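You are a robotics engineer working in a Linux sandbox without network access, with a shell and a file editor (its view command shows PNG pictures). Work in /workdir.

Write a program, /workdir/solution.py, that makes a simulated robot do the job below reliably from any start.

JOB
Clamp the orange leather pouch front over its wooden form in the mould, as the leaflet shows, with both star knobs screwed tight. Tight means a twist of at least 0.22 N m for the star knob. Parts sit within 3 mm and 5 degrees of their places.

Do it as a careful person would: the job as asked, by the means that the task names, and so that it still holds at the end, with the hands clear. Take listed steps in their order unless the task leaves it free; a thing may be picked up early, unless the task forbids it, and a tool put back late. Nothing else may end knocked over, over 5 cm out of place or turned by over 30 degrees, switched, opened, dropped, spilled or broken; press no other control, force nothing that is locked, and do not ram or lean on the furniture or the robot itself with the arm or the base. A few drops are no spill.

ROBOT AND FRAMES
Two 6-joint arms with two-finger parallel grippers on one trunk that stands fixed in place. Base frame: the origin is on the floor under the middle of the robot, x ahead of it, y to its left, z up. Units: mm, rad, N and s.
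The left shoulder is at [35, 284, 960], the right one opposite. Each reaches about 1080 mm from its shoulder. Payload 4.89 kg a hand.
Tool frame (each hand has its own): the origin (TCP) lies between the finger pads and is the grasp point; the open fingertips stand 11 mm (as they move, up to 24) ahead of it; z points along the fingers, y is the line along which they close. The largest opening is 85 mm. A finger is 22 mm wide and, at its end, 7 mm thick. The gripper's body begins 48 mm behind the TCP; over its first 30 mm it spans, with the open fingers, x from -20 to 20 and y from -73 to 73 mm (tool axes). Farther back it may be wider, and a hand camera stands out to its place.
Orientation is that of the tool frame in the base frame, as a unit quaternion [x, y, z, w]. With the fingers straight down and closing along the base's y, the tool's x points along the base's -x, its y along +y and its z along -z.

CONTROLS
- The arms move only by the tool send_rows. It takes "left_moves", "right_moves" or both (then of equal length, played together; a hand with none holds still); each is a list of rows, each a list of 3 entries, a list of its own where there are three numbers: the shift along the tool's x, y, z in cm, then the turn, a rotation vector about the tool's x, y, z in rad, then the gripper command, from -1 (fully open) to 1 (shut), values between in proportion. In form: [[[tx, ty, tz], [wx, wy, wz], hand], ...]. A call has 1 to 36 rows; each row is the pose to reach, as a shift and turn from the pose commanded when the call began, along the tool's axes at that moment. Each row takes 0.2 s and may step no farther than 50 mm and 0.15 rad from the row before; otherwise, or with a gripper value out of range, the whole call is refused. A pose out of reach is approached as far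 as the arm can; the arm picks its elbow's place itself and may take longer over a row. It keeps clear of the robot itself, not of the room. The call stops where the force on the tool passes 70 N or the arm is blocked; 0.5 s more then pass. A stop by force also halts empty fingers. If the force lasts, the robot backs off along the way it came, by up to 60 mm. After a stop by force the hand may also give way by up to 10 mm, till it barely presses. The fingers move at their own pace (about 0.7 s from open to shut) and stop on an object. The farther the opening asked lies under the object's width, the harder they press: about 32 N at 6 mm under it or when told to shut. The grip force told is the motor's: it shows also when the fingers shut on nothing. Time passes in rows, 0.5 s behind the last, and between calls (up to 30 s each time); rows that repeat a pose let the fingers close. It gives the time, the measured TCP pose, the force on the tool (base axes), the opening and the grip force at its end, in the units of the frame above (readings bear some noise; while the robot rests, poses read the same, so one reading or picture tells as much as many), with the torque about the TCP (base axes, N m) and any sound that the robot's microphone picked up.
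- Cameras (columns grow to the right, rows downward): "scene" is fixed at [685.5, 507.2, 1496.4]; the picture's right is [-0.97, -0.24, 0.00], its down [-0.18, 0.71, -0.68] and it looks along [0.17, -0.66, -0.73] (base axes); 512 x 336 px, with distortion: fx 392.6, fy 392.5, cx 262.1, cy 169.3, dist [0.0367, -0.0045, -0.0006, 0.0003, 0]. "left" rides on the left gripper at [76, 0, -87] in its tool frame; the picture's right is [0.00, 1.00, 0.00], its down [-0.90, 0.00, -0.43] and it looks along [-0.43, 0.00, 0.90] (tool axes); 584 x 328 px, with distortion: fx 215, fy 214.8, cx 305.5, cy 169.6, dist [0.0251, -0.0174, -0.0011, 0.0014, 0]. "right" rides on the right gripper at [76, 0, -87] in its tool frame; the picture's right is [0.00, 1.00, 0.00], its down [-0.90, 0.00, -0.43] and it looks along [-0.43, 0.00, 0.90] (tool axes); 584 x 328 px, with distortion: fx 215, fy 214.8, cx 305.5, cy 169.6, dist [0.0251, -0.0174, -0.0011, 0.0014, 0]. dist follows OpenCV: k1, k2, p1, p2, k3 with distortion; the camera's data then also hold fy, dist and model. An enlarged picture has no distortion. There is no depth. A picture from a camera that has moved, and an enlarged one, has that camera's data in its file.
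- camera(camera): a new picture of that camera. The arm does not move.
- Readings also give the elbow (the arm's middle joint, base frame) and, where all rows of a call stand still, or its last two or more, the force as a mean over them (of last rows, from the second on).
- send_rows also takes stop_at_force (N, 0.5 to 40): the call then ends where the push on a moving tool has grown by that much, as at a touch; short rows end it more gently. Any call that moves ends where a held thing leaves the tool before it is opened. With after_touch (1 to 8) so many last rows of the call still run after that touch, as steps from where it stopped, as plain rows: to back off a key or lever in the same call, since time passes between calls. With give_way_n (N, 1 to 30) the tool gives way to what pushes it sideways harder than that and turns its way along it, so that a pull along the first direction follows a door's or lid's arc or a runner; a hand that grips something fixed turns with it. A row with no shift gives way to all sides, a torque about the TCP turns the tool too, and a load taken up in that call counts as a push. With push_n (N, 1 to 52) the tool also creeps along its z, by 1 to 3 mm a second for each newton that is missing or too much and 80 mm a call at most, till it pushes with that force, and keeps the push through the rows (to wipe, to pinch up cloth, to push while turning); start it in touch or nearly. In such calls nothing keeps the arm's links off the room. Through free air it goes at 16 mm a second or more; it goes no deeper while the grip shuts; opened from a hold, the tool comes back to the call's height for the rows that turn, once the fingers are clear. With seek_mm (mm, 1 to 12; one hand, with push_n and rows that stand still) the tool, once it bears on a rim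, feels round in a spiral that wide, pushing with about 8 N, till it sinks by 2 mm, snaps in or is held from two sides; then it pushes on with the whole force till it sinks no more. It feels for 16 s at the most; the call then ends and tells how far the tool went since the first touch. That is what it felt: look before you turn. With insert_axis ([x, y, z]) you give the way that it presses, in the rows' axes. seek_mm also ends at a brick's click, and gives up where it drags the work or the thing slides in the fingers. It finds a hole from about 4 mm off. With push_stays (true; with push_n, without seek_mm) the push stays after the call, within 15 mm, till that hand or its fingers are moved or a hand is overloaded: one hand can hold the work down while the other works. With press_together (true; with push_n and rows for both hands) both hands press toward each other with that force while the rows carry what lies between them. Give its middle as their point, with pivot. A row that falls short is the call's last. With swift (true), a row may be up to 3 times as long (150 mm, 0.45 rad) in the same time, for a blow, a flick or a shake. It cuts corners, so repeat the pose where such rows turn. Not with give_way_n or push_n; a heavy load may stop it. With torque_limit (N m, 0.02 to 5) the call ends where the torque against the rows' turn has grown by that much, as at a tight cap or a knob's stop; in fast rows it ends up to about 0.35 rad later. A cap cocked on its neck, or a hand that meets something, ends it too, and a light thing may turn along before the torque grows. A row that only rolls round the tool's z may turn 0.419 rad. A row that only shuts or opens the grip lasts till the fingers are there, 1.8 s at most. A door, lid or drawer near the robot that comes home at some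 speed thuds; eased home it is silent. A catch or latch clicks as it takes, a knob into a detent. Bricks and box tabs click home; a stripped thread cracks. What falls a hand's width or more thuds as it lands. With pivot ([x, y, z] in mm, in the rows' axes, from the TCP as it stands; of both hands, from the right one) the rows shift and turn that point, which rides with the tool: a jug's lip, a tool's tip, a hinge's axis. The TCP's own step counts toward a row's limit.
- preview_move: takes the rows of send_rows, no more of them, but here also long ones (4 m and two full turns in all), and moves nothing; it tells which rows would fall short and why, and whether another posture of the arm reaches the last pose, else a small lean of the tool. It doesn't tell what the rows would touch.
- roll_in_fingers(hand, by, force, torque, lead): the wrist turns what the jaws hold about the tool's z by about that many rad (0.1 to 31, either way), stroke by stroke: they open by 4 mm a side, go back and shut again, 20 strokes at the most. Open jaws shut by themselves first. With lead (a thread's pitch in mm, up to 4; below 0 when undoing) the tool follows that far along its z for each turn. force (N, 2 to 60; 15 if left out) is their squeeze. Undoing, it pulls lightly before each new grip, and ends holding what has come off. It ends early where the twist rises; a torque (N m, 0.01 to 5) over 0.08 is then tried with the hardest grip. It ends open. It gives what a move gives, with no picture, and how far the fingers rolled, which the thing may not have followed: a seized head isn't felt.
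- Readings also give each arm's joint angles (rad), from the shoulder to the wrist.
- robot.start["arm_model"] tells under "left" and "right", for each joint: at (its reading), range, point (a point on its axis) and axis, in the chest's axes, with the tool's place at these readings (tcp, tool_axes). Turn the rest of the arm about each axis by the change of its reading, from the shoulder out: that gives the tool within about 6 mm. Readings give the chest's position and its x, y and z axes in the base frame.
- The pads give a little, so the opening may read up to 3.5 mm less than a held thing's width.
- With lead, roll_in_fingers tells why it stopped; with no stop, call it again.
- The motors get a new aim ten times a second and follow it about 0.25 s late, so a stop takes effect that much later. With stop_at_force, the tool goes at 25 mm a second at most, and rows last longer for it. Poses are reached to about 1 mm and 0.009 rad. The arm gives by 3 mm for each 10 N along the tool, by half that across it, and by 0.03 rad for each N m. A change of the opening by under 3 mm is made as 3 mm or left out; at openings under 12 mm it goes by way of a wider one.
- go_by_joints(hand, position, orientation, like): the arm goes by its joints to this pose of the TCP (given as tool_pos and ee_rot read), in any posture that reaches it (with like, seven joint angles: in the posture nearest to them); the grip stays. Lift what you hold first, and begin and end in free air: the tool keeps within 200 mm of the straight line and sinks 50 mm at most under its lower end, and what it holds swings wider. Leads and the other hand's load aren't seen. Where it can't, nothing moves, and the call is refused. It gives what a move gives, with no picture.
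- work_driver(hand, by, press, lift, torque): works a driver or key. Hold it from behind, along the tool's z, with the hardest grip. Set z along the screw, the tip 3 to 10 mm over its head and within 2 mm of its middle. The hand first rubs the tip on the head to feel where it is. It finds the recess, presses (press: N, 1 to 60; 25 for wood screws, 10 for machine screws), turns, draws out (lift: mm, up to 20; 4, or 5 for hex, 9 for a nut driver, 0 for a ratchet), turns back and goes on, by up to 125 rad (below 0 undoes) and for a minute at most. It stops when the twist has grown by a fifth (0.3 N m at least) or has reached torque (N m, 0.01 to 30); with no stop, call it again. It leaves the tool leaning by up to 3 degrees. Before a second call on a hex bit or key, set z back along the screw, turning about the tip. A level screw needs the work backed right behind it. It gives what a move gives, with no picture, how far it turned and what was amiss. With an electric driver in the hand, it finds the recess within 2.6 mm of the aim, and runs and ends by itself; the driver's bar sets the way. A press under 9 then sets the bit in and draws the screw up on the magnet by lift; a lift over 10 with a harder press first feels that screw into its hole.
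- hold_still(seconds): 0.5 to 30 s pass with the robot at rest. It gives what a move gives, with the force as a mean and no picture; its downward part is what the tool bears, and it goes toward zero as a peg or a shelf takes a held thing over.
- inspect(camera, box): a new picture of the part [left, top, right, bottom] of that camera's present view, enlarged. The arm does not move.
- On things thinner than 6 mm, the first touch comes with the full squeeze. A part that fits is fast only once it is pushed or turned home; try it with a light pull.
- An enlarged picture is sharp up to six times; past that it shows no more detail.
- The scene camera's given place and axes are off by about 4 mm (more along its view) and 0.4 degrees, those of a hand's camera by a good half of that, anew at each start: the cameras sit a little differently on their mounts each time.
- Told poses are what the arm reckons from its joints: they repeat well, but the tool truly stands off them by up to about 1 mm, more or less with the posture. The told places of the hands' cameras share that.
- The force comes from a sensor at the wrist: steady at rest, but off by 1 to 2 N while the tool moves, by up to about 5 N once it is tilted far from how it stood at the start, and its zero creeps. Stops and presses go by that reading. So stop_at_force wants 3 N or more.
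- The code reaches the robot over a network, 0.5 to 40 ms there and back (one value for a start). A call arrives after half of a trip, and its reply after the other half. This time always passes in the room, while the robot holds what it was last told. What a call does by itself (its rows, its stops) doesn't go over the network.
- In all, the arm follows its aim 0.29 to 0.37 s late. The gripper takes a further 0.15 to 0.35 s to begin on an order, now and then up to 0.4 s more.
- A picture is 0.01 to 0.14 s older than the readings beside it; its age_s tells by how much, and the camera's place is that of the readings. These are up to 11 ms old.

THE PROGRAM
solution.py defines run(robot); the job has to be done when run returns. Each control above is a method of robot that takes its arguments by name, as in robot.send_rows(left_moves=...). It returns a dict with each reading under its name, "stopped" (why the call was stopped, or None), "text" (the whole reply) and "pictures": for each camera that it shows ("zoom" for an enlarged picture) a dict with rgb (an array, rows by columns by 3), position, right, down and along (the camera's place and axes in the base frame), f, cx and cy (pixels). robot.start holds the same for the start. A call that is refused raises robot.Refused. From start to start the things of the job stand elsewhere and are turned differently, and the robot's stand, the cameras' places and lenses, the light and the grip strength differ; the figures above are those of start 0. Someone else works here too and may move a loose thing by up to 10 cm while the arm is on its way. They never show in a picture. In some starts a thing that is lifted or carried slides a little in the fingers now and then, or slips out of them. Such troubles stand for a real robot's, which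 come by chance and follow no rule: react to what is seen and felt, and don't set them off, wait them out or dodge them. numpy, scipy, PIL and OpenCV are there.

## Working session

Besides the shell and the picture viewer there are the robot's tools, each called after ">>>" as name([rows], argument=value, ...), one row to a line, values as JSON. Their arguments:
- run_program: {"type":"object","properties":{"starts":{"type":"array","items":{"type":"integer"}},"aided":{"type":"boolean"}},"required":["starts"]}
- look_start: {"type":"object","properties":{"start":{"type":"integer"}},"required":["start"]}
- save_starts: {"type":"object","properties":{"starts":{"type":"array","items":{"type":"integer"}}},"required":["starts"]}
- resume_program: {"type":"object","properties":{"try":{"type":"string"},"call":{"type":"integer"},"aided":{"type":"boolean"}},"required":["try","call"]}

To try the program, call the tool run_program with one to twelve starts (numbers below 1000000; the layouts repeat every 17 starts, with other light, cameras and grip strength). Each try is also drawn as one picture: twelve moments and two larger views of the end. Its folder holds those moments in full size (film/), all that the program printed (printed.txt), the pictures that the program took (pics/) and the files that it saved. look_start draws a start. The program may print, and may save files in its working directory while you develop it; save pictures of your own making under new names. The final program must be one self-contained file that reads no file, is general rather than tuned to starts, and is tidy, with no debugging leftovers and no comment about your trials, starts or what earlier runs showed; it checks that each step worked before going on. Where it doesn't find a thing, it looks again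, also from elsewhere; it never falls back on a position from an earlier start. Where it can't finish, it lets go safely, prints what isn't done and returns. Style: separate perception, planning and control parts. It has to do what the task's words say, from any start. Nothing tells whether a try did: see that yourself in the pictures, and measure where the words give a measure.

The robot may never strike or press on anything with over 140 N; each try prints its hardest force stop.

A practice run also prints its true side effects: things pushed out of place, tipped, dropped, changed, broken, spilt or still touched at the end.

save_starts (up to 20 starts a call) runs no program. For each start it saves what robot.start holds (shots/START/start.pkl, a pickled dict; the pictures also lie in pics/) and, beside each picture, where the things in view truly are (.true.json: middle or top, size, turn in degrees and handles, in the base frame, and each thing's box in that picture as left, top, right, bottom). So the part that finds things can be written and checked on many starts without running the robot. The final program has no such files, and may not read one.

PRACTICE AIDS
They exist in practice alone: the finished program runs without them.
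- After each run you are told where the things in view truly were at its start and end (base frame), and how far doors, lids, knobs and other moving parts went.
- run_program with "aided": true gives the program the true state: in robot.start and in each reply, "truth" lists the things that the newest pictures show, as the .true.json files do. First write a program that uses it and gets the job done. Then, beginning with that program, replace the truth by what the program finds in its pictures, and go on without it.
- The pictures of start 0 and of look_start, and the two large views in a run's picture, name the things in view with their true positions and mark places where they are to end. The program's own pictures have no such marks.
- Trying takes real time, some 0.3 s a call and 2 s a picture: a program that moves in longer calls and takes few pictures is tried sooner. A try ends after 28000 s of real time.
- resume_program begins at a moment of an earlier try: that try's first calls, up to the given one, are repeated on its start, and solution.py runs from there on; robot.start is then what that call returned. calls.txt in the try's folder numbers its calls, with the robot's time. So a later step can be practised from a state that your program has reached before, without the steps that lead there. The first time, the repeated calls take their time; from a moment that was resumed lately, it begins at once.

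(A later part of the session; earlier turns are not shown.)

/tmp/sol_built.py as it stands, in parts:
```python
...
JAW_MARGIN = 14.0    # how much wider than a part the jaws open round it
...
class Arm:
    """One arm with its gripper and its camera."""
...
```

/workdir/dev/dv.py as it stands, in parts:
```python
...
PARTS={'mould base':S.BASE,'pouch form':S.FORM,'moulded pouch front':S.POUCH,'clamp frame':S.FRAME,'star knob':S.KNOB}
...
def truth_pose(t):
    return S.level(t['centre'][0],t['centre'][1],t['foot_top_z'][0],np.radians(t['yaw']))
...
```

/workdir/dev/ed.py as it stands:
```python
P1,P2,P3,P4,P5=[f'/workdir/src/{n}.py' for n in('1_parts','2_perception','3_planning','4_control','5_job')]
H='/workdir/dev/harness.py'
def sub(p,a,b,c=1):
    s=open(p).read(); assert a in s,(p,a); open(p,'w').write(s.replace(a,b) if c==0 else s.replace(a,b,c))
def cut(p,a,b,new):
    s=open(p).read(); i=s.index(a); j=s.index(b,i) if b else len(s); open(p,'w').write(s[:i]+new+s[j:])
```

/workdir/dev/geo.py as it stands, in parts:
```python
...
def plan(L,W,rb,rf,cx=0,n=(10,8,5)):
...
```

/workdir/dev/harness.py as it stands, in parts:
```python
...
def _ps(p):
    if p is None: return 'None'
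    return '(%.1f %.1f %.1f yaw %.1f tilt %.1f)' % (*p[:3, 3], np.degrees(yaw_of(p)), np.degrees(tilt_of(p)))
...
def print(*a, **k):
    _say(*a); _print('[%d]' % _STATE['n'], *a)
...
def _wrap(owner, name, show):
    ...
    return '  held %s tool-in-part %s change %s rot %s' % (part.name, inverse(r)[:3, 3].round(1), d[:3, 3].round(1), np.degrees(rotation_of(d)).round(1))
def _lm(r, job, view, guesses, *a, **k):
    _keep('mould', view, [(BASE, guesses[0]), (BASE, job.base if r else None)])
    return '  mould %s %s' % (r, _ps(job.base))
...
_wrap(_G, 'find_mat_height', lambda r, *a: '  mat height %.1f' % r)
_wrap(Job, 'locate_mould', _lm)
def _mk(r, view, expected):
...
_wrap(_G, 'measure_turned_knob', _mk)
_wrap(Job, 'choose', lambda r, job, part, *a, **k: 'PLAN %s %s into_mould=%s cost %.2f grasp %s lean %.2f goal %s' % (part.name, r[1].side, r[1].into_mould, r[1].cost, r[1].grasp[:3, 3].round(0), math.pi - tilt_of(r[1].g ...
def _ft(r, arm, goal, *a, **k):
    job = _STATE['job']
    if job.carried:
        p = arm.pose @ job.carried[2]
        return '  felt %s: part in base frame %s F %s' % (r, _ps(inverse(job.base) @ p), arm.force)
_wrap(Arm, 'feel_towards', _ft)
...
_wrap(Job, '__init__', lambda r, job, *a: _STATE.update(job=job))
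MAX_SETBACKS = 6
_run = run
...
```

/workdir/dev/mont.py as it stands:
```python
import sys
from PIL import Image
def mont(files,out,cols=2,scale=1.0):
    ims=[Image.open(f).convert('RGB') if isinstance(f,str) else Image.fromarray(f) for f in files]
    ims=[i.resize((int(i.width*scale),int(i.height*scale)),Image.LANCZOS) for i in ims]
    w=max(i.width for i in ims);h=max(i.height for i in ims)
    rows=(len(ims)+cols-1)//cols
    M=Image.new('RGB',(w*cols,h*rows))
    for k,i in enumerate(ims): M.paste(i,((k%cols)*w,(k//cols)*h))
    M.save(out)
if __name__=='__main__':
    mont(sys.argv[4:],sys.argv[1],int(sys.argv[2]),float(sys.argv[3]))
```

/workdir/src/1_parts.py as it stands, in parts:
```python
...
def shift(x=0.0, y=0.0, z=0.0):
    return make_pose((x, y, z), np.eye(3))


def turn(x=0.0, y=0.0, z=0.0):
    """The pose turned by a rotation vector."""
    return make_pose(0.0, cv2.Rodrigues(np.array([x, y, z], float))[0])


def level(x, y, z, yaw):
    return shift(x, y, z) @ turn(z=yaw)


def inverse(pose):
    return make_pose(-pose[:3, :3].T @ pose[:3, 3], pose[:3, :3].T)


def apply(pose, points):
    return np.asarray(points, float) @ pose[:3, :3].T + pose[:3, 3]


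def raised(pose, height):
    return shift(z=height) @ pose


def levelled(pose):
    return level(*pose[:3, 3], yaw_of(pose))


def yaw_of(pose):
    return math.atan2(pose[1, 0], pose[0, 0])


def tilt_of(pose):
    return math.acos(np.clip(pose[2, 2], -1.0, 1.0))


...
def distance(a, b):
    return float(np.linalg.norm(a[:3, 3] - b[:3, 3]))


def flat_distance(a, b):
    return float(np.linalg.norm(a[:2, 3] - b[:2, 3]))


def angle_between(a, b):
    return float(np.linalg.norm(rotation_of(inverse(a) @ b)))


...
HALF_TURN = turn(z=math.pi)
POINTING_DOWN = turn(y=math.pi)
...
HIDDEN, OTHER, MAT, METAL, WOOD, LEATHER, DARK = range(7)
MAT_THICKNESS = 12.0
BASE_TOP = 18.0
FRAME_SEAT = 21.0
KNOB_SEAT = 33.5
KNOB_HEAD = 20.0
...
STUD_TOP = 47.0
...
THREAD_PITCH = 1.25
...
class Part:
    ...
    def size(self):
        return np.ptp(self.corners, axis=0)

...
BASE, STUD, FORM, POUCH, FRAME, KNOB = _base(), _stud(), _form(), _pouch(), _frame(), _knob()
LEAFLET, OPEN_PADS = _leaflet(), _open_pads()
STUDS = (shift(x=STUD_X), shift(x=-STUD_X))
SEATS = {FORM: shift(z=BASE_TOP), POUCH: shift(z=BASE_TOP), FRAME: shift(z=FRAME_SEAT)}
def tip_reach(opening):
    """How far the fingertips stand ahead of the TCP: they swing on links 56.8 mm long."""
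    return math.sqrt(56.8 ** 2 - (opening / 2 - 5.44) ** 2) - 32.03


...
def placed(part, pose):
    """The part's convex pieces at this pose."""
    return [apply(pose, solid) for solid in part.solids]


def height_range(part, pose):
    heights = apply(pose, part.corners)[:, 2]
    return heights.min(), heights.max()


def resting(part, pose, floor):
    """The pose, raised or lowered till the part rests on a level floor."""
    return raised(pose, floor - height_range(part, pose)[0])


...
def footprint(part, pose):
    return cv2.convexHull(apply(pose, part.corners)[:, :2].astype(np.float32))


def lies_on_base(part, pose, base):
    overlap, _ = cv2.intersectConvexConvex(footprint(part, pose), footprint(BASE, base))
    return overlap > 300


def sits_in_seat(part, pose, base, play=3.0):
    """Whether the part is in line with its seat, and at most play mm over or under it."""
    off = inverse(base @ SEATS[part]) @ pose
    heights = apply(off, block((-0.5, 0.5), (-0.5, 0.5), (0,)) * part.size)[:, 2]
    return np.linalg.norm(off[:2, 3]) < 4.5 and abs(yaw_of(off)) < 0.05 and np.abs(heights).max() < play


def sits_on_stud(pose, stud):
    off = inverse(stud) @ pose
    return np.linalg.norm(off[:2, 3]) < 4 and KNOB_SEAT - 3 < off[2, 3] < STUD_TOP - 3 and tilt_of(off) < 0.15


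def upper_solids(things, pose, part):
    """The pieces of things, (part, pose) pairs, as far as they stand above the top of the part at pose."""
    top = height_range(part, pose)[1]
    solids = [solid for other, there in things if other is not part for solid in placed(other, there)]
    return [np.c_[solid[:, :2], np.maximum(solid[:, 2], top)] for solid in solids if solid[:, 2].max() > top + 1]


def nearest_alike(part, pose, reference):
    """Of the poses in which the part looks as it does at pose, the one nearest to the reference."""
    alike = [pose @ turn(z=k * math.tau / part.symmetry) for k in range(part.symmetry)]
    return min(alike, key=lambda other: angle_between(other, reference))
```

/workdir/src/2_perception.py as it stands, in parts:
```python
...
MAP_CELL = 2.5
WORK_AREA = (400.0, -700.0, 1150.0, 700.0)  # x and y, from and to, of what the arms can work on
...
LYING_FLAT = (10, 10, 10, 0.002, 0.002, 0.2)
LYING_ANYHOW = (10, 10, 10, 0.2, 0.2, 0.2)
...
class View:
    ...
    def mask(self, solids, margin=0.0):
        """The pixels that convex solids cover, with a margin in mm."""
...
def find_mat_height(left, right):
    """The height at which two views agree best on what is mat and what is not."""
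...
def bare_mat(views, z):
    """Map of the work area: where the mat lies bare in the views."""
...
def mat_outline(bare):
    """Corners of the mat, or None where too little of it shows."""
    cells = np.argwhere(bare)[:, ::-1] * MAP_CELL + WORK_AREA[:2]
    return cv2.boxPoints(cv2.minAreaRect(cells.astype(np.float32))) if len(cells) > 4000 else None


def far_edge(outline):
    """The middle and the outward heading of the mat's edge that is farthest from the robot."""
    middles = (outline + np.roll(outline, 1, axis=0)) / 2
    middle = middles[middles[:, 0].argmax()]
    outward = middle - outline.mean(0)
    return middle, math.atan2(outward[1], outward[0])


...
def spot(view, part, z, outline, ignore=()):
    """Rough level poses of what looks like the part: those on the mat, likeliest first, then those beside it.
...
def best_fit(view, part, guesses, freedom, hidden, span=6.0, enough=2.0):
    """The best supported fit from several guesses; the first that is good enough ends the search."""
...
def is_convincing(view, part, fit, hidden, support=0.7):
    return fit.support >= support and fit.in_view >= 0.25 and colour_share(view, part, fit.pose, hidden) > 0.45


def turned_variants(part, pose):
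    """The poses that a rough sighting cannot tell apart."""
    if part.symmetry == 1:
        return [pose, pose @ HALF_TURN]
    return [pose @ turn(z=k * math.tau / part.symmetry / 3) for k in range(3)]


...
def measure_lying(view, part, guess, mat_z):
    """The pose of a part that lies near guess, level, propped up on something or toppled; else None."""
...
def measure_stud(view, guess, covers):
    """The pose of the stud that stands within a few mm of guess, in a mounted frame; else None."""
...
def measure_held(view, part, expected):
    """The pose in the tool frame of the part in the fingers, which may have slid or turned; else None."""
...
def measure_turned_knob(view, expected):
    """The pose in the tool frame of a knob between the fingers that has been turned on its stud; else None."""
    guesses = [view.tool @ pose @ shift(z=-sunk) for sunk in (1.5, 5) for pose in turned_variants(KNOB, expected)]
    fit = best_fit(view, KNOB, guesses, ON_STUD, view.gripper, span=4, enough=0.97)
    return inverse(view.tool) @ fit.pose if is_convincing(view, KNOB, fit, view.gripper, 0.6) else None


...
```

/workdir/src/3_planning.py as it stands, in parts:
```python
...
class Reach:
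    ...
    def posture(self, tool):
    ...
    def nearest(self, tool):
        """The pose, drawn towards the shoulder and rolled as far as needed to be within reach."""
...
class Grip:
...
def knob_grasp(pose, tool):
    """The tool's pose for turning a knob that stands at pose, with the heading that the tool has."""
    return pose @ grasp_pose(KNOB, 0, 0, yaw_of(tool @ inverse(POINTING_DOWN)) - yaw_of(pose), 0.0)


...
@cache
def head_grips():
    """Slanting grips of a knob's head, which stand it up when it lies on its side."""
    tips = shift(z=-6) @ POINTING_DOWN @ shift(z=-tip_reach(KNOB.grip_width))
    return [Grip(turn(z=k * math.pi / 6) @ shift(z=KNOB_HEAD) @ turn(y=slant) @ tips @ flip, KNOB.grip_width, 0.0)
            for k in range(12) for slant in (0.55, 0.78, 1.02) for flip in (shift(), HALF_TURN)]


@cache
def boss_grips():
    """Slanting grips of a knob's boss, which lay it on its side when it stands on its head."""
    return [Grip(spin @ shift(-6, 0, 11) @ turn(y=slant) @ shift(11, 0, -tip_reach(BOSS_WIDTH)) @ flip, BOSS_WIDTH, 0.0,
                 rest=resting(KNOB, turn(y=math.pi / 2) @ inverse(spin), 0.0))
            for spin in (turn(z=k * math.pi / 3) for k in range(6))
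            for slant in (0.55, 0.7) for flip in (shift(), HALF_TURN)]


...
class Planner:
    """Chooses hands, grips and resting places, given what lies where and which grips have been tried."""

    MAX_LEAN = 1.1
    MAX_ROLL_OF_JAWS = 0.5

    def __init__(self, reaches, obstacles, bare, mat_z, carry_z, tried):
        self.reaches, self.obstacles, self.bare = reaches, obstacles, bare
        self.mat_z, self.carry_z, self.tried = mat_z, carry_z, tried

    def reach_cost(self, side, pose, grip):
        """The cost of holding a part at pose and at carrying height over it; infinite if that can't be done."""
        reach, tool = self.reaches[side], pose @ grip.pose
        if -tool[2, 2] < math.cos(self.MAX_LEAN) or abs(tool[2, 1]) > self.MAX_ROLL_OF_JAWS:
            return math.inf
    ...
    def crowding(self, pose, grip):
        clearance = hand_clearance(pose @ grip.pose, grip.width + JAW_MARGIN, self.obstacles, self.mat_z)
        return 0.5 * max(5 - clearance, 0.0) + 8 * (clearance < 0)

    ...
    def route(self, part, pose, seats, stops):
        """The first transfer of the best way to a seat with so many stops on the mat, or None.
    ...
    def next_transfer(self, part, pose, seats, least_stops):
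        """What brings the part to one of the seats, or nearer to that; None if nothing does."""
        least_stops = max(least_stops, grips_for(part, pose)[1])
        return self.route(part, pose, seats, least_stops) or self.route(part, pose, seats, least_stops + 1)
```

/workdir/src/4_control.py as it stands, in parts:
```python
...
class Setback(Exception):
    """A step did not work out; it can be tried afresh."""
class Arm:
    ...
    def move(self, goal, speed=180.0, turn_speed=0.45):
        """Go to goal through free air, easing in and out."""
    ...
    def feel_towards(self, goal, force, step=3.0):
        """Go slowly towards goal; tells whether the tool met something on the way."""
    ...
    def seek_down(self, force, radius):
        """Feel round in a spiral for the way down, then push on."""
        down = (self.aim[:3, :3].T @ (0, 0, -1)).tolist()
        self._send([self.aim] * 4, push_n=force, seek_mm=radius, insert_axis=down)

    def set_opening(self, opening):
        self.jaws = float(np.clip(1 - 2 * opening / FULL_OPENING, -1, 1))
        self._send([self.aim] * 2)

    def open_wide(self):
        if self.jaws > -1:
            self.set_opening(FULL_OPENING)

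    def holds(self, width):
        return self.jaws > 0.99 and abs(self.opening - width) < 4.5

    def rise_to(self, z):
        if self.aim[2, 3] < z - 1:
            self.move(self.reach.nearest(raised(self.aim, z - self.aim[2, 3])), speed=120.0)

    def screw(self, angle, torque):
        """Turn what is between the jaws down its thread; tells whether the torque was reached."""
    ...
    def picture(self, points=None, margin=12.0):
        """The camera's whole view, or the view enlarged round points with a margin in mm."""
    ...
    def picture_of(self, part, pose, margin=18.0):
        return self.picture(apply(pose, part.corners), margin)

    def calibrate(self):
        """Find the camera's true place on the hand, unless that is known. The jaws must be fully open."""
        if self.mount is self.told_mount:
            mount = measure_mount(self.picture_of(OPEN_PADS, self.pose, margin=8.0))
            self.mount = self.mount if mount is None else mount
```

```bash
cd /workdir; cat > src/5_job.py <<'EOF'


# ======================================================================================
# What lies where
# ======================================================================================

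PART_COUNTS = {FRAME: 1, POUCH: 1, FORM: 1, KNOB: 2}
TRAVEL_HEIGHT = 115.0  # of the TCP over the mat while the hand is empty
CARRY_MARGIN = 16.0    # how far a carried part passes over the highest thing on the mat


@dataclass(eq=False)
class Thing:
    part: Part
    pose: np.ndarray


class Scene:
    """What has been seen of the mat, the mould and the parts."""

    def __init__(self):
        self.mat_z = self.mat = self.bare = self.base = None
        self.loose = []    # things that lie about
        self.mounted = []  # parts that sit in the mould, from the bottom up
        self.knobs = {}    # for each stud with a knob on it, the knob's pose on the base

    def unmounted(self):
        return [part for part in SEATS if part not in self.mounted]

    def missing(self, part):
        in_mould = len(self.knobs) if part is KNOB else self.mounted.count(part)
        return PART_COUNTS[part] - in_mould - sum(thing.part is part for thing in self.loose)

    def is_complete(self):
        return not any(self.missing(part) for part in PART_COUNTS)

    def things(self, base, without=None):
        """All that is on the base or lies about, as (part, pose) pairs, with the base at this pose."""
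        on_base = [*((STUD, stud) for stud in STUDS), *((part, SEATS[part]) for part in self.mounted),
                   *((KNOB, pose) for pose in self.knobs.values())]
        loose = [(thing.part, thing.pose) for thing in self.loose if thing is not without]
        return [(part, base @ pose) for part, pose in on_base] + loose

    def obstacles(self, without):
        (x, y), heading = far_edge(self.mat)
        return [(LEAFLET, level(x, y, self.mat_z, heading)), (BASE, self.base), *self.things(self.base, without)]

    def carry_z(self, without=None):
        return CARRY_MARGIN + max(height_range(*thing)[1] for thing in self.things(self.base, without))

    def travel_z(self):
        return max(self.mat_z + TRAVEL_HEIGHT, self.carry_z() + 25)

    def is_known(self, part, pose):
        middle = apply(pose, part.middle)
        return any(other is part and np.linalg.norm(apply(there, part.middle) - middle) < 20
                   for other, there in self.things(self.base))

    def is_on_mould(self, thing):
        return lies_on_base(thing.part, thing.pose, self.base)

    def record(self, part, pose):
        """Note a part that has been seen: on a stud, in its seat or loose."""
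        on_base = inverse(self.base) @ pose
        studs = [k for k, stud in enumerate(STUDS) if sits_on_stud(on_base, stud)]
        if part is KNOB and FRAME in self.mounted and studs:
            self.knobs[studs[0]] = levelled(on_base)
        elif part in self.unmounted()[:1] and sits_in_seat(part, pose, self.base):
            self.mounted.append(part)
        else:
            self.loose.append(Thing(part, pose))

    def locate_mould(self, view, guesses, span=6.0):
        """Measure the mould near one of the guesses; tells whether that worked.

        Once the frame hides the base, the mould is known by the frame.
        """
        framed = FRAME in self.mounted
        part, seat, freedom = (FRAME, SEATS[FRAME], LYING_ANYHOW) if framed else (BASE, shift(), LYING_FLAT)
        for reach in (span, 2.5):
            covers = upper_solids(self.things(guesses[0]), guesses[0] @ seat, part)
            hidden = view.gripper | view.mask(covers, margin=reach / 2 + 0.5)
            fit = best_fit(view, part, [guess @ seat for guess in guesses], freedom, hidden, reach)
            guesses = [fit.pose @ inverse(seat)]
        x, y, z = guesses[0][:3, 3]
        if not is_convincing(view, part, fit, hidden) or (self.base is not None and abs(z - self.mat_z) > 8):
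            return False
        if not framed:
            self.mat_z = z
        self.base = level(x, y, self.mat_z, yaw_of(fit.pose))
        return True


# ======================================================================================
# The job
# ======================================================================================

HOVER_HEIGHT = 54.0    # of a part's underside over the mat before it goes into the mould
THREAD_HEIGHT = 39.5   # of a knob's underside over the mat: below this it is on the thread,
CLAMP_HEIGHT = 36.5    # below this it can bear on the frame,
SNUG_HEIGHT = 34.6     # and here it is just short of pressing on it
TIGHTENING_TORQUE = 0.4
MAX_SETBACKS = 30
OTHER_SIDE = {"left": "right", "right": "left"}

# Places of the left hand: x, y, z, heading and lean.
VANTAGES = ((630, 200, 1130, 0.0, -0.2), (760, 300, 1060, 0.0, 0.1), (700, 170, 1080, -1.2, 0.0),
            (520, 260, 1100, 0.0, 0.1))
PARKING = (470, 430, 1020, 0.0, 0.0)


def station(side, x, y, z, heading, lean):
    """A tool pose that is given for the left hand, mirrored for the right one."""
    sign = 1 if side == "left" else -1
    return level(x, sign * y, z, sign * heading) @ POINTING_DOWN @ turn(y=lean)


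@dataclass
class Load:
    """A part in a hand."""

    arm: Arm
    part: Part
    width: float
    held: np.ndarray    # its pose in the tool frame
    origin: np.ndarray  # where it lay

    @property
    def pose(self):
        return self.arm.pose @ self.held


class Job:
    """Takes the leaflet's steps in their order, and each afresh where it goes wrong."""

    def __init__(self, robot):
        self.mishaps = (Setback, robot.Refused)
        self.arms = {side: Arm(robot, side) for side in OTHER_SIDE}
        self.scene = Scene()
        self.load = None
        self.tried = Counter()  # how often each way of handling a part has been tried in the present step
        # One knob tightened alone would rock the frame up at its other end: (stud, whether to tighten).
        self.screwing = [(0, False), (1, True), (0, True), (1, True)]

    # ---- getting about ----

    def rise(self, arm):
        if self.scene.base is not None:
            arm.rise_to(self.scene.travel_z())

    def travel(self, arm, goal):
        self.rise(arm)
        arm.open_wide()
        arm.move(arm.reach.nearest(goal), speed=220.0, turn_speed=0.65)

    def go_over(self, arm, tool, extra_height=0.0):
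        behind = tool @ shift(z=-50)
        self.travel(arm, raised(behind, max(self.scene.travel_z() + extra_height - behind[2, 3], 0.0)))

    def park(self, arm):
        goal = station(arm.side, *PARKING)
        if distance(arm.aim, goal) > 10:
            self.travel(arm, goal)

    def take_arm(self, side):
        self.park(self.arms[OTHER_SIDE[side]])
        return self.arms[side]

    # ---- looking ----

    def survey(self):
        """Look over the mat from one vantage after another till the mould and all parts are found."""
        scene, mould_found = self.scene, False
        scene.loose = []
        for vantage in VANTAGES:
            for arm in sorted(self.arms.values(), key=lambda arm: abs(arm.aim[1, 3])):
                self.travel(arm, station(arm.side, *vantage))
                arm.calibrate()
            views = {arm: arm.picture() for arm in self.arms.values()}
            if scene.base is None:
                scene.mat_z = find_mat_height(*views.values())
                scene.mat = mat_outline(bare_mat(views.values(), scene.mat_z))
            if scene.mat is not None and not mould_found:
                mould_found = any(self.find_mould(arm, view) for arm, view in views.items())
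            if scene.base is not None:
                scene.bare = bare_mat(views.values(), scene.mat_z)
                for part in filter(scene.missing, PART_COUNTS):
                    self.find_part(views, part)
                if scene.is_complete() and (mould_found or any(map(scene.is_on_mould, scene.loose))):
                    return
        if scene.base is None:
            raise Setback("the mould base is not to be seen")

    def find_part(self, views, part):
        """Search the views for the missing parts of one kind."""
        scene = self.scene
        sightings = [(100 * rank + flat_distance(guess, arm.pose), arm, guess) for arm, view in views.items()
                     for rank, guess in enumerate(spot(view, part, scene.mat_z, scene.mat)[:6])]
        for _, arm, guess in sorted(sightings, key=lambda sighting: sighting[0]):
            if scene.missing(part) and not scene.is_known(part, guess):
                pose = measure_lying(arm.picture_of(part, guess), part, guess, scene.mat_z)
                if pose is not None and not scene.is_known(part, pose):
                    scene.record(part, pose)

    def find_mould(self, arm, view):
        """Search the view for the mould; tells whether it was found."""
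        scene = self.scene
        part, seat, ignore = BASE, shift(), (WOOD, LEATHER)
        if FRAME in scene.mounted:
            part, seat, ignore = FRAME, SEATS[FRAME], (DARK,)
        for guess in spot(view, part, scene.mat_z + seat[2, 3], scene.mat, ignore)[:3]:
            guesses = turned_variants(BASE, guess @ inverse(seat))
            if scene.base is not None:
                guesses = [min(guesses, key=lambda pose: angle_between(pose, scene.base))]
            if scene.locate_mould(arm.picture_of(BASE, guesses[0]), guesses, span=9):
                return True
        return False

    def look_at_mould(self, arm, tool):
        """Measure the mould afresh from over this tool pose, and make sure of the part on top."""
        scene, before = self.scene, self.scene.base
        self.go_over(arm, tool, extra_height=20)
        view = arm.picture_of(BASE, before)
        found = scene.locate_mould(view, [before] if scene.mounted else turned_variants(BASE, before))
        if not found and not self.find_mould(arm, arm.picture()):
            self.survey()
        if not found or angle_between(scene.base, before) > 0.1:
            raise Setback("the mould is no longer where it was")
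        if scene.mounted and FRAME not in scene.mounted:
            self.confirm_seat(view, scene.mounted.pop())

    def confirm_seat(self, view, part):
        scene = self.scene
        pose = measure_lying(view, part, scene.base @ SEATS[part], scene.mat_z)
        if pose is not None:
            scene.record(part, pose)
        if part not in scene.mounted:
            raise Setback(f"the {part.name} does not sit in its place")

    def look_at_thing(self, arm, thing):
        """Measure a loose thing afresh, and search round about if it has gone from its place."""
        part, before = thing.part, thing.pose
        pose = measure_lying(arm.picture_of(part, before), part, before, self.scene.mat_z)
        if pose is None:
            self.scene.loose.remove(thing)
            self.find_part({arm: arm.picture()}, part)
            raise Setback(f"the {part.name} is no longer where it was")
        thing.pose = nearest_alike(part, pose, before)
        if distance(thing.pose, before) > 12 or angle_between(thing.pose, before) > 0.15:
            raise Setback(f"the {part.name} lies otherwise than it did")

    def see_in_hand(self, arm, part, expected):
        held = measure_held(arm.picture_of(part, arm.pose @ expected), part, expected)
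        if held is None:
            raise Setback(f"the {part.name} is not to be seen in the fingers")
        return held

    # ---- carrying ----

    def choose(self, part, seats):
        """A loose part of this kind and its next transfer. What lies on the mould is put aside first."""
        scene, plans = self.scene, []
        things = [thing for thing in scene.loose if thing.part is part]
        if not things:
            raise Setback(f"the {part.name} is not to be seen")
        reaches = {side: arm.reach for side, arm in self.arms.items()}
        in_the_way = list(filter(scene.is_on_mould, things))
        for thing in in_the_way or things:
            planner = Planner(reaches, scene.obstacles(thing), scene.bare, scene.mat_z, scene.carry_z(thing), self.tried)
            if transfer := planner.next_transfer(part, thing.pose, seats, least_stops=1 if in_the_way else 0):
                plans.append((thing, transfer))
        if not plans:
            scene.loose = [thing for thing in scene.loose if thing.part is not part]
            raise Setback(f"the {part.name} is out of reach")
        return min(plans, key=lambda plan: (not plan[1].into_mould, plan[1].cost))

    def reach_round(self, arm, part, tool, width):
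        """Bring the open fingers down round a part that has just been measured."""
        arm.set_opening(width + JAW_MARGIN)
        arm.move(raised(tool, 32), speed=80.0)
        if arm.feel_towards(tool, force=8):
            if distance(arm.pose, tool) > 4:
                raise Setback(f"the fingers met something on the way down to the {part.name}")
            arm.move(raised(arm.aim, 1.5))

    def pick_up(self, arm, thing, grip):
        part = thing.part
        self.go_over(arm, thing.pose @ grip.pose)
        self.look_at_thing(arm, thing)
        self.reach_round(arm, part, thing.pose @ grip.pose, grip.width)
        pose = arm.pose @ self.see_in_hand(arm, part, inverse(arm.pose) @ thing.pose)
        error = (pose @ grip.pose)[:3, 3] - arm.pose[:3, 3]
        if np.linalg.norm(error) > 9:
            raise Setback(f"the {part.name} is not between the fingers")
        if np.linalg.norm(error) > 2.5:
            arm.feel_towards(shift(*error) @ arm.aim, force=8)
        arm.set_opening(0)
        if not arm.holds(grip.width):
            raise Setback(f"the fingers did not get hold of the {part.name}")
        self.scene.loose.remove(thing)
        self.load = Load(arm, part, grip.width, inverse(arm.pose) @ pose, pose)
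        if self.scene.is_on_mould(thing) and arm.feel_towards(raised(arm.aim, 30), force=9):
            self.set_down()
            raise Setback(f"the {part.name} is caught on the mould")
        self.lift()
        self.check_load()

    def check_load(self):
        load = self.load
        if not load.arm.holds(load.width):
            raise Setback(f"the {load.part.name} slipped in the fingers")
        load.held = self.see_in_hand(load.arm, load.part, load.held)

    def lift(self):
        load = self.load
        load.arm.rise_to(load.arm.aim[2, 3] + self.scene.carry_z() - height_range(load.part, load.pose)[0])

    def carry_over(self, goal):
        """Carry the load till it hangs over goal, clear of all that lies about."""
        load = self.load
        self.lift()
        load.arm.move(load.arm.reach.nearest(resting(load.part, goal, self.scene.carry_z()) @ inverse(load.held)))

    def let_go(self, margin=JAW_MARGIN):
        arm, self.load = self.load.arm, None
        arm.set_opening(arm.opening + margin + 1)

    def set_down(self):
        """Lower the load straight down till it bears on something, and let go of it."""
        load = self.load
        height = height_range(load.part, load.pose)[0] - self.scene.mat_z
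        load.arm.feel_towards(raised(load.arm.aim, -height - MAT_THICKNESS - 6), force=5)
        self.scene.loose.append(Thing(load.part, load.pose))
        self.let_go()
        self.rise(load.arm)

    def fetch(self, part, seats):
        """Pick a part up for one of the seats, after any stops on the mat that it needs; gives that seat."""
        scene = self.scene
        for _ in range(5):
            thing, transfer = self.choose(part, [scene.base @ seat for seat in seats])
            arm, grip = self.take_arm(transfer.side), transfer.grip
            self.tried[arm.side, grip] += 1
            if transfer.into_mould:
                seat = inverse(scene.base) @ transfer.goal
                self.look_at_mould(arm, transfer.goal @ grip.pose)
                self.pick_up(arm, thing, grip)
                return seat
            self.pick_up(arm, thing, grip)
            self.carry_over(transfer.goal)
            self.check_load()
            self.carry_over(transfer.goal)
            self.set_down()
        raise Setback(f"the {part.name} comes no nearer to the mould")

    # ---- assembling ----

    def lower_into_mould(self, seat, home, deep_enough):
        """Lower the load onto its seat till its underside is at height home or it bears on something.

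        It has found its way in once it is below deep_enough; both heights count from the mat.
        """
        load, arm = self.load, self.load.arm

        def tool_at(height):
            return raised(self.scene.base @ seat, height - seat[2, 3]) @ inverse(load.held)

        def is_in():
            return load.pose[2, 3] - self.scene.mat_z <= deep_enough

        for _ in range(2):
            arm.move(tool_at(HOVER_HEIGHT + 4), speed=60.0)
            self.check_load()
            arm.move(tool_at(HOVER_HEIGHT - 2), speed=60.0)
            arm.feel_towards(tool_at(home), force=6)
            if not is_in():
                arm.seek_down(force=10, radius=4)
            if is_in():
                return
            arm.rise_to(tool_at(HOVER_HEIGHT + 4)[2, 3])
        raise Setback(f"the {load.part.name} did not go in")

    def put_in(self, part):
        seat = self.fetch(part, [SEATS[part]])
        arm = self.load.arm
        self.carry_over(self.scene.base @ seat)
        if part is FRAME:
            # The inner finger has no room beside the pouch, so the frame slides down its studs by itself.
            self.lower_into_mould(seat, home=STUD_TOP - 5, deep_enough=STUD_TOP - 2.5)
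            self.let_go(margin=6)
        else:
            self.lower_into_mould(seat, home=BASE_TOP - 3, deep_enough=BASE_TOP + 2.5)
            self.let_go()
        return arm

    def press_frame_home(self, thing):
        """Push a frame that has jammed on its studs down at its higher end, a finger on each side of the pouch."""
        opening, scene = 70.0, self.scene
        tips = levelled(thing.pose @ shift(60 * np.sign(thing.pose[2, 0]), 0, FRAME.size[2]))
        tools = [tips @ flip @ POINTING_DOWN @ shift(z=-tip_reach(opening)) for flip in (shift(), HALF_TURN)]
        arm = min(self.arms.values(), key=lambda arm: arm.reach.posture(tools[0]).stretch)
        tool = min(tools, key=lambda tool: abs(arm.reach.posture(tool).roll))
        self.go_over(self.take_arm(arm.side), tool)
        self.look_at_thing(arm, thing)
        arm.set_opening(opening)
        arm.move(raised(tool, 15), speed=80.0)
        arm.feel_towards(raised(tool, scene.mat_z + FRAME_SEAT - tips[2, 3]), force=20)
        scene.loose.remove(thing)
        return arm

    def mount(self, part):
        scene = self.scene
        jammed = [thing for thing in scene.loose
                  if thing.part is part is FRAME and sits_in_seat(part, thing.pose, scene.base, play=25)]
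        if jammed and self.tried["press"] < 3:
            self.tried["press"] += 1
            arm = self.press_frame_home(jammed[0])
        else:
            arm = self.put_in(part)
        self.go_over(arm, arm.aim, extra_height=20)
        self.confirm_seat(arm.picture_of(part, scene.base @ SEATS[part]), part)

    def aim_at_stud(self, seat):
        """The knob's seat, set right by where its stud stands; the frame has some play on the studs."""
        load, arm, base = self.load, self.load.arm, self.scene.base
        aside = shift(*(-19 * (base @ seat @ inverse(load.held))[:3, 0]))
        self.carry_over(aside @ base @ seat)
        arm.move(aside @ raised(base @ seat, HOVER_HEIGHT + 2 - seat[2, 3]) @ inverse(load.held), speed=60.0)
        guess = base @ shift(*seat[:2, 3])
        stud = measure_stud(arm.picture_of(STUD, guess, margin=8.0), guess, placed(KNOB, load.pose))
        if stud is None:
            raise Setback("the stud is not where it should be")
        return shift(*(inverse(guess) @ stud)[:2, 3]) @ seat

    def set_knob(self, stud):
        seat = self.fetch(KNOB, [STUDS[stud] @ level(0, 0, KNOB_SEAT, k * math.pi / 6) for k in range(12)])
        self.lower_into_mould(self.aim_at_stud(seat), home=KNOB_SEAT, deep_enough=STUD_TOP - 3)
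        self.scene.knobs[stud] = levelled(inverse(self.scene.base) @ self.load.pose)
        self.let_go()

    def go_to_knob(self, stud):
        """Have a hand stand open round the knob on this stud; gives its arm."""
        scene = self.scene
        tools = {arm: knob_grasp(scene.base @ scene.knobs[stud], arm.aim) for arm in self.arms.values()}
        for arm, tool in tools.items():
            if distance(arm.aim, tool) < 20:
                return arm
        arm = self.take_arm(min(tools, key=lambda arm: arm.reach.posture(tools[arm]).stretch).side)
        self.look_at_mould(arm, tools[arm])
        guess = scene.base @ scene.knobs.pop(stud)
        pose = measure_lying(arm.picture_of(KNOB, guess), KNOB, guess, scene.mat_z)
        if pose is not None:
            scene.record(KNOB, pose)
        if stud not in scene.knobs:
            raise Setback("the star knob is not on its stud")
        self.reach_round(arm, KNOB, knob_grasp(scene.base @ scene.knobs[stud], arm.aim), KNOB.grip_width)
        return arm

    def centre_on_knob(self, arm, stud):
        """Bring the open hand in line with the knob between its fingers; gives the knob's height."""
        scene = self.scene
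        expected = scene.base @ scene.knobs[stud]
        held = measure_turned_knob(arm.picture_of(KNOB, expected), inverse(arm.pose) @ expected)
        if held is None:
            raise Setback("the star knob is not to be seen in the fingers")
        pose = levelled(arm.pose @ held @ shift(z=KNOB_HEAD)) @ shift(z=-KNOB_HEAD)
        scene.knobs[stud] = inverse(scene.base) @ pose
        goal = knob_grasp(pose, arm.aim)
        if flat_distance(arm.pose, goal) > 0.9 or distance(arm.pose, goal) > 2 or angle_between(arm.pose, goal) > 0.025:
            arm.move(goal, speed=60.0)
        return pose[2, 3] - scene.mat_z

    def screw_knob(self, stud, tighten):
        """Run a knob down its stud till it is snug, or screw it tight."""
        scene, arm = self.scene, self.go_to_knob(stud)
        height, tight = self.centre_on_knob(arm, stud), False
        for _ in range(6):
            if height < CLAMP_HEIGHT if tight else (not tighten and height < SNUG_HEIGHT + 1):
                self.screwing.pop(0)
                return
            if tight:
                arm.screw(-math.tau, TIGHTENING_TORQUE)
                raise Setback("the star knob jams before it is down")
            to_go = math.inf if tighten else height - SNUG_HEIGHT
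            tight = arm.screw(min(to_go / THREAD_PITCH * math.tau, 31.0), TIGHTENING_TORQUE)
            before, height = height, self.centre_on_knob(arm, stud)
            if not tight and height > max(THREAD_HEIGHT, before - 1):
                scene.loose.append(Thing(KNOB, scene.base @ scene.knobs.pop(stud)))
                raise Setback("the star knob does not take its thread")
        raise Setback("the star knob does not get tight")

    # ---- the whole ----

    def next_step(self):
        if self.scene.unmounted():
            return partial(self.mount, self.scene.unmounted()[0])
        if not self.screwing:
            return None
        stud, tighten = self.screwing[0]
        return partial(self.screw_knob, stud, tighten) if stud in self.scene.knobs else partial(self.set_knob, stud)

    def clear_hands(self):
        """Leave both hands open, empty and clear of the work; a part in a hand goes back to where it lay."""
        if load := self.load:
            load.arm.set_opening(0)
            if load.arm.grips_something():
                with contextlib.suppress(*self.mishaps):
                    self.carry_over(load.origin)
            if load.arm.grips_something():
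                self.set_down()
            self.load = None
        for arm in self.arms.values():
            if arm.jaws > 0.99:
                arm.set_opening(arm.opening + 10)
            self.rise(arm)

    def carry_out(self):
        for _ in range(MAX_SETBACKS):
            try:
                self.clear_hands()
                if not self.scene.is_complete():
                    self.survey()
                while step := self.next_step():
                    step()
                    self.tried.clear()
                return
            except self.mishaps as setback:
                print(f"Setback: {setback}.")

    def withdraw(self):
        for step in (self.clear_hands, *(partial(self.park, arm) for arm in self.arms.values())):
            with contextlib.suppress(*self.mishaps):
                step()

    def undone(self):
        loose_knobs = len({stud for stud, _ in self.screwing})
        return ([f"the {part.name} is not in the mould" for part in self.scene.unmounted()]
                + [f"{loose_knobs} of the 2 star knobs not screwed tight"] * bool(loose_knobs))


def run(robot):
    job = Job(robot)
    job.carry_out()
    job.withdraw()
    if job.undone():
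        print(f"Not done: {'; '.join(job.undone())}.")
    else:
        print("Done: the pouch front is clamped over its form and both star knobs are tight.")
EOF
cd dev; python3 - <<'EOF'
from ed import *
sub(P4,"""    def holds(self, width):""","""    def grips_something(self):
        return self.jaws > 0.99 and self.opening > 6

    def holds(self, width):""")
sub(P4,"return self.jaws > 0.99 and abs(self.opening - width) < 4.5","return self.grips_something() and abs(self.opening - width) < 4.5")
sub(H,"""def _lm(r, job, view, guesses, *a, **k):""","""def _lm(r, job, view, guesses, *a, **k):""")
sub(H,"_wrap(Job, 'locate_mould', _lm)","_wrap(Scene, 'locate_mould', _lm)")
sub(H,"r[1].grasp[:3, 3].round(0), math.pi - tilt_of(r[1].grasp),","r[1].grip.pose[:3, 3].round(0), math.pi - tilt_of(r[0].pose @ r[1].grip.pose),")
sub(H,"""    if job.carried:
        p = arm.pose @ job.carried[2]
        return '  felt %s: part in base frame %s F %s' % (r, _ps(inverse(job.base) @ p), arm.force)""","""    if job.load:
        return '  felt %s: part in base frame %s F %s' % (r, _ps(inverse(job.scene.base) @ job.load.pose), arm.force)""")
sub(H,"MAX_SETBACKS = 6","MAX_SETBACKS = 10")
EOF
cat > t4.py <<'EOF'
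from dv import *
import math
def scene(n):
    s=pickle.load(open(f'/workdir/shots/{n}/start.pkl','rb'))
    class R: start=s; Refused=KeyError
    job=Job(R); sc=job.scene; T={}
    for f in glob.glob(f'/workdir/shots/{n}/pics/*.true.json'):
        for t in json.load(open(f))['things']: T[(t['name'],tuple(t['centre']))]=t
    sc.mat_z=752.
    bare=np.zeros((560,300),np.uint8)
    for t in T.values():
        if t['name']=='mould base': sc.base=truth_pose(t)
        elif t['name'] in PARTS: sc.loose.append(Thing(PARTS[t['name']],truth_pose(t)))
        elif 'board' in t['name']:
            c=apply(truth_pose(t),[[a*t['size'][0]/2,b*t['size'][1]/2,0] for a,b in((1,1),(1,-1),(-1,-1),(-1,1))])[:,:2]
            cv2.fillConvexPoly(bare,((c-WORK_AREA[:2])/MAP_CELL).round().astype(np.int32),1); sc.mat=c.astype(np.float32)
    for th in sc.loose: cv2.fillConvexPoly(bare,((footprint(th.part,th.pose)-WORK_AREA[:2])/MAP_CELL).round().astype(np.int32),0)
    sc.bare=bare>0
    return job
def play(job,steps,out):
    sc=job.scene
    for part,stud in steps:
        for it in range(5):
            seats=[sc.base@SEATS[part]] if part is not KNOB else [sc.base@STUDS[stud]@level(0,0,KNOB_SEAT,k*math.pi/6) for k in range(12)]
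            t0=time.time()
            try: thing,tr=job.choose(part,seats)
            except Setback as e: out.append('!!'+str(e)); break
            out.append('%s:%s%s c%.1f l%.1f/%.1f %.1fs'%(part.name[-5:],tr.side[0],'' if tr.into_mould else '>RELAY%s'%tr.goal[:2,3].round(),tr.cost,math.pi-tilt_of(thing.pose@tr.grip.pose),math.pi-tilt_of(tr.goal@tr.grip.pose),time.time()-t0))
            if tr.into_mould:
                sc.loose.remove(thing)
                if part is KNOB: sc.knobs[stud]=inverse(sc.base)@tr.goal
                else: sc.mounted.append(part)
                break
            thing.pose=tr.goal
if __name__=='__main__':
  for n in range(17):
    job=scene(n); out=[]
    if job.scene.mat is None: print(n,'no mat'); continue
    play(job,((FORM,0),(POUCH,0),(FRAME,0),(KNOB,0),(KNOB,1)),out)
    print(n,job.scene.base[:2,3],' | '.join(out))
EOF
python3 t4.py
```

```text
0 no mat
1 [ 828. -192.] form:r c0.2 l0.0/0.0 0.1s | front:r c0.2 l0.0/0.0 0.1s | frame:r c0.2 l0.0/0.0 0.0s |  knob:r c0.1 l0.0/0.0 0.1s |  knob:r c0.1 l0.0/0.0 0.1s
2 no mat
3 [762. -39.] form:l c0.5 l0.0/0.0 0.1s | front:l c0.5 l0.0/0.0 0.1s | frame:r c0.4 l0.0/0.0 0.0s |  knob:r c0.1 l0.0/0.0 0.1s |  knob:r c0.1 l0.0/0.0 0.1s
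4 [670. -24.] form:r c0.8 l0.0/0.0 0.1s | front:l c0.6 l0.0/0.0 0.1s | frame:r c0.8 l0.0/0.0 0.0s |  knob:r c0.1 l0.0/0.0 0.1s |  knob:r c0.1 l0.0/0.0 0.1s
5 [768.   4.] form:l c0.5 l0.0/0.0 0.1s | front:l c0.4 l0.0/0.0 0.0s | frame:r c0.6 l0.0/0.0 0.0s |  knob:r c0.1 l0.0/0.0 0.1s |  knob:r c0.1 l0.0/0.0 0.1s
6 [625.  -6.] form:l c0.8 l0.0/0.0 0.1s | front:l c0.8 l0.0/0.0 0.1s | frame:r c0.8 l0.0/0.0 0.0s |  knob:r c0.1 l0.0/0.0 0.1s |  knob:r c0.0 l0.0/0.0 0.1s
7 no mat
8 no mat
9 [ 744. -130.] form:r c0.1 l0.0/0.0 0.1s | front:r c0.1 l0.0/0.0 0.1s | frame:r c0.3 l0.0/0.0 0.0s |  knob:r c0.0 l0.0/0.0 0.1s |  knob:r c0.0 l0.0/0.0 0.1s
10 [641. -74.] form:l c0.3 l0.0/0.0 0.1s | front:l c0.3 l0.0/0.0 0.1s | frame:r c0.1 l0.0/0.0 0.0s |  knob:r c0.1 l0.0/0.0 0.1s |  knob:r c0.0 l0.0/0.0 0.1s
11 [782. -73.] form:l c0.4 l0.0/0.0 0.1s | front:l c0.4 l0.0/0.0 0.1s | frame:r c0.3 l0.0/0.0 0.0s |  knob:r c0.1 l0.0/0.0 0.1s |  knob:r c0.1 l0.0/0.0 0.1s
12 [839.  54.] form:l c0.8 l0.0/0.0 0.1s | front:l c0.9 l0.0/0.0 0.1s | frame:l c0.8 l0.0/0.0 0.0s |  knob:r>RELAY[625. -10.] c3.7 l0.0/0.0 5.5s |  knob:l c0.1 l0.0/0.0 2.4s |  knob:r c0.1 l0.0/0.0 0.1s
13 no mat
14 [ 777. -117.] form:r c0.2 l0.0/0.0 0.1s | front:r c0.8 l0.0/0.0 0.1s | frame:r c0.4 l0.0/0.0 0.0s |  knob:r c0.0 l0.0/0.0 0.1s |  knob:r c0.0 l0.0/0.0 0.1s
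15 [720. -57.] form:r c0.7 l0.0/0.0 0.1s | front:l c0.8 l0.0/0.0 0.1s | frame:r c0.5 l0.0/0.0 0.0s |  knob:r c0.1 l0.0/0.0 0.1s |  knob:r c0.1 l0.0/0.0 0.1s
16 [ 721. -174.] form:r c0.8 l0.0/0.0 0.1s | front:l c0.6 l0.0/0.0 0.1s | frame:r c0.4 l0.0/0.0 0.0s |  knob:r c0.1 l0.0/0.0 0.1s |  knob:r c0.1 l0.0/0.0 0.1s
```

```bash
cd /workdir/dev; cat > t7.py <<'EOF'
from t4 import *
rng=np.random.default_rng(int(sys.argv[1]))
for n in (1,3,4,6,12,14):
  for kind in ('side','head'):
    job=scene(n); sc=job.scene; out=[]
    sc.loose=[t for t in sc.loose if t.part is KNOB][:1]; sc.mounted=[FORM,POUCH,FRAME]
    sc.knobs[0]=STUDS[0]@shift(z=KNOB_SEAT)
    while True:
        c=sc.mat.mean(0)+rng.uniform(-1,1,2)*(140,250)
        rest=turn(y=math.pi/2) if kind=='side' else POINTING_DOWN
        p=resting(KNOB,level(*c,0,rng.uniform(0,6.3))@rest,752.)
        l=apply(inverse(sc.base),p[:3,3])
        if abs(l[0])>135 or abs(l[1])>80: break
    sc.loose[0].pose=p
    play(job,((KNOB,1),),out)
    print(n,kind,p[:2,3].round(),l[:2].round(),' | '.join(out),flush=True)
EOF
timeout 550 python3 t7.py 0
```

```text
1 side [596.  29.] [-195. -254.]  knob:r>RELAY[625.   5.] c3.4 l1.0/0.5 1.2s |  knob:r c0.1 l0.0/0.0 0.1s
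1 head [761. -13.] [-171.  -85.]  knob:l>RELAY[625.   5.] c6.8 l0.5/1.0 3.8s |  knob:r>RELAY[625.   5.] c3.4 l1.0/0.5 0.9s |  knob:r c0.1 l0.0/0.0 0.1s
3 side [907.  78.] [145. 117.] !!the star knob is out of reach
3 head [ 885. -313.] [ 123. -274.]  knob:r>RELAY[ 700. -160.] c7.9 l0.7/0.9 3.2s |  knob:r>RELAY[ 685. -145.] c3.9 l0.6/1.0 1.0s |  knob:r c0.1 l0.0/0.0 0.1s
4 side [649. 142.] [145. -83.]  knob:l>RELAY[715.  95.] c5.1 l0.6/1.0 1.1s |  knob:r c0.0 l0.0/0.0 0.1s
4 head [875.  53.] [ -62. -210.]  knob:r>RELAY[730.  65.] c8.1 l0.7/0.9 3.1s |  knob:l>RELAY[715.  95.] c4.2 l0.6/1.0 1.0s |  knob:l c0.1 l0.0/0.0 0.1s
6 side [734. -84.] [-100.  -89.]  knob:l>RELAY[745.  35.] c4.2 l0.8/0.8 1.1s |  knob:l c0.0 l0.0/0.0 0.1s
6 head [743. -15.] [ -36. -113.]  knob:l>RELAY[730.  50.] c7.6 l0.7/0.9 5.7s |  knob:l>RELAY[730.   5.] c3.8 l1.0/0.5 1.6s |  knob:l c0.1 l0.0/0.0 0.1s
12 side [727. 267.] [218. 101.]  knob:l>RELAY[625.  35.] c17.2 l0.7/1.0 1.6s |  knob:r c0.0 l0.0/0.0 0.1s
12 head [691. 108.] [ 61. 145.]  knob:l>RELAY[625.   5.] c6.7 l0.7/0.9 4.7s |  knob:l>RELAY[625. -10.] c3.3 l0.6/1.0 1.1s |  knob:r c0.1 l0.0/0.0 0.1s
14 side [ 830. -274.] [ 91. 139.]  knob:r>RELAY[640. -10.] c3.7 l0.8/0.8 1.2s |  knob:r c0.0 l0.0/0.0 0.1s
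14 head [605.  28.] [  -8. -225.]  knob:r>RELAY[610.   5.] c6.7 l0.7/0.9 4.3s |  knob:l>RELAY[610.   5.] c3.4 l0.6/1.0 1.3s |  knob:r c0.1 l0.0/0.0 0.1s
```

```bash
cd /workdir/dev; python3 - <<'EOF'
from ed import *
cut(P3,'@cache\ndef head_grips','@cache\ndef boss_grips','''@cache
def head_grips():
    """Grips of a knob's head while it lies on its side: slanting ones stand it up, square ones only move it."""
    tips = shift(z=-6) @ POINTING_DOWN @ shift(z=-tip_reach(KNOB.grip_width))
    grips = []
    for k, flip in itertools.product(range(12), (shift(), HALF_TURN)):
        spin = turn(z=k * math.pi / 6)
        on_side = resting(KNOB, turn(y=-math.pi / 2) @ inverse(spin), 0.0)
        grips += [Grip(spin @ shift(z=KNOB_HEAD) @ turn(y=slant) @ tips @ flip, KNOB.grip_width, cost, rest=rest)
                  for slant, cost, rest in ((0.55, 0, shift()), (0.78, 0, shift()), (1.02, 0, shift()),
                                            (math.pi / 2, 3, on_side))]
    return grips


''')
sub(P3,"""        return self.route(part, pose, seats, least_stops) or self.route(part, pose, seats, least_stops + 1)
""","""        ways = [self.route(part, pose, seats, least_stops)]
        if ways[0] is None or ways[0].cost > self.COLLISION_COST:
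            ways.append(self.route(part, pose, seats, least_stops + 1))
        return min(filter(None, ways), key=lambda way: way.cost, default=None)
""")
sub(P3,"+ 8 * (clearance < 0)","+ self.COLLISION_COST * (clearance < 0)")
sub(P3,"    MAX_ROLL_OF_JAWS = 0.5\n","    MAX_ROLL_OF_JAWS = 0.5\n    COLLISION_COST = 10.0\n")
EOF
timeout 550 python3 t7.py 0 | grep side;  timeout 300 python3 t7.py 1
```

```text
1 side [596.  29.] [-195. -254.]  knob:r>RELAY[625.   5.] c3.4 l1.0/0.5 1.4s |  knob:r c0.1 l0.0/0.0 0.1s
3 side [907.  78.] [145. 117.]  knob:l>RELAY[ 700. -145.] c13.4 l0.5/0.0 2.3s |  knob:r>RELAY[ 685. -145.] c3.8 l1.0/0.5 1.8s |  knob:r c0.1 l0.0/0.0 0.1s
4 side [649. 142.] [145. -83.]  knob:l>RELAY[715.  95.] c5.1 l0.6/1.0 2.0s |  knob:r c0.0 l0.0/0.0 0.1s
6 side [734. -84.] [-100.  -89.]  knob:l>RELAY[745.  35.] c4.2 l0.8/0.8 2.0s |  knob:l c0.0 l0.0/0.0 0.1s
12 side [727. 267.] [218. 101.]  knob:l>RELAY[640.   5.] c10.0 l0.0/0.0 8.0s |  knob:r>RELAY[625.   5.] c3.4 l1.0/0.5 2.1s |  knob:r c0.1 l0.0/0.0 0.1s
14 side [ 830. -274.] [ 91. 139.]  knob:r>RELAY[640. -10.] c3.7 l0.8/0.8 1.9s |  knob:r c0.0 l0.0/0.0 0.1s
1 side [734.  97.] [-278. -123.]  knob:l>RELAY[625.   5.] c3.5 l1.0/0.5 1.8s |  knob:r c0.1 l0.0/0.0 0.1s
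1 head [599.  -1.] [-166. -248.]  knob:l>RELAY[625.   5.] c6.7 l0.5/1.0 6.1s |  knob:r>RELAY[625.   5.] c3.4 l1.0/0.5 1.6s |  knob:r c0.1 l0.0/0.0 0.1s
3 side [737.  64.] [-25. 103.]  knob:l>RELAY[685.  65.] c4.3 l0.6/1.0 1.9s |  knob:r c0.0 l0.0/0.0 0.1s
3 head [ 772. -263.] [  10. -224.]  knob:r>RELAY[ 700. -160.] c7.7 l0.7/0.9 6.0s |  knob:r>RELAY[ 685. -145.] c3.8 l0.6/1.0 1.9s |  knob:l c0.0 l0.0/0.0 0.1s
4 side [ 657. -159.] [-100.   92.]  knob:r>RELAY[775.   5.] c3.9 l1.0/0.5 1.7s |  knob:r c0.0 l0.0/0.0 0.1s
4 head [869.  72.] [ -43. -217.]  knob:r>RELAY[745.  50.] c8.2 l0.7/0.9 4.8s |  knob:l>RELAY[745.  50.] c4.3 l0.6/1.0 1.7s |  knob:r c0.1 l0.0/0.0 0.1s
6 side [ 619. -198.] [-185.   49.]  knob:r>RELAY[ 745. -130.] c4.2 l0.8/0.8 1.8s |  knob:l c0.0 l0.0/0.0 0.1s
6 head [ 685. -220.] [-222.  -11.]  knob:l>RELAY[730.  35.] c8.0 l0.7/0.9 5.7s |  knob:l>RELAY[760. -25.] c3.9 l0.8/0.8 1.7s |  knob:l c0.1 l0.0/0.0 0.1s
12 side [602.  86.] [ 45. 235.]  knob:r>RELAY[625. -10.] c3.5 l0.8/0.8 1.4s |  knob:r c0.0 l0.0/0.0 0.1s
12 head [608. 143.] [101. 226.]  knob:r>RELAY[640.   5.] c6.9 l0.5/1.0 5.1s |  knob:l>RELAY[640.   5.] c3.4 l1.0/0.5 2.0s |  knob:r c0.1 l0.0/0.0 0.1s
14 side [622.  22.] [ -14. -207.]  knob:r>RELAY[640. -25.] c3.4 l0.8/0.8 2.3s |  knob:r c0.0 l0.0/0.0 0.1s
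14 head [ 801. -292.] [123. 127.]  knob:r>RELAY[610.   5.] c6.9 l0.7/0.9 5.6s |  knob:l>RELAY[610.   5.] c3.2 l0.6/1.0 2.2s |  knob:r c0.0 l0.0/0.0 0.1s
```

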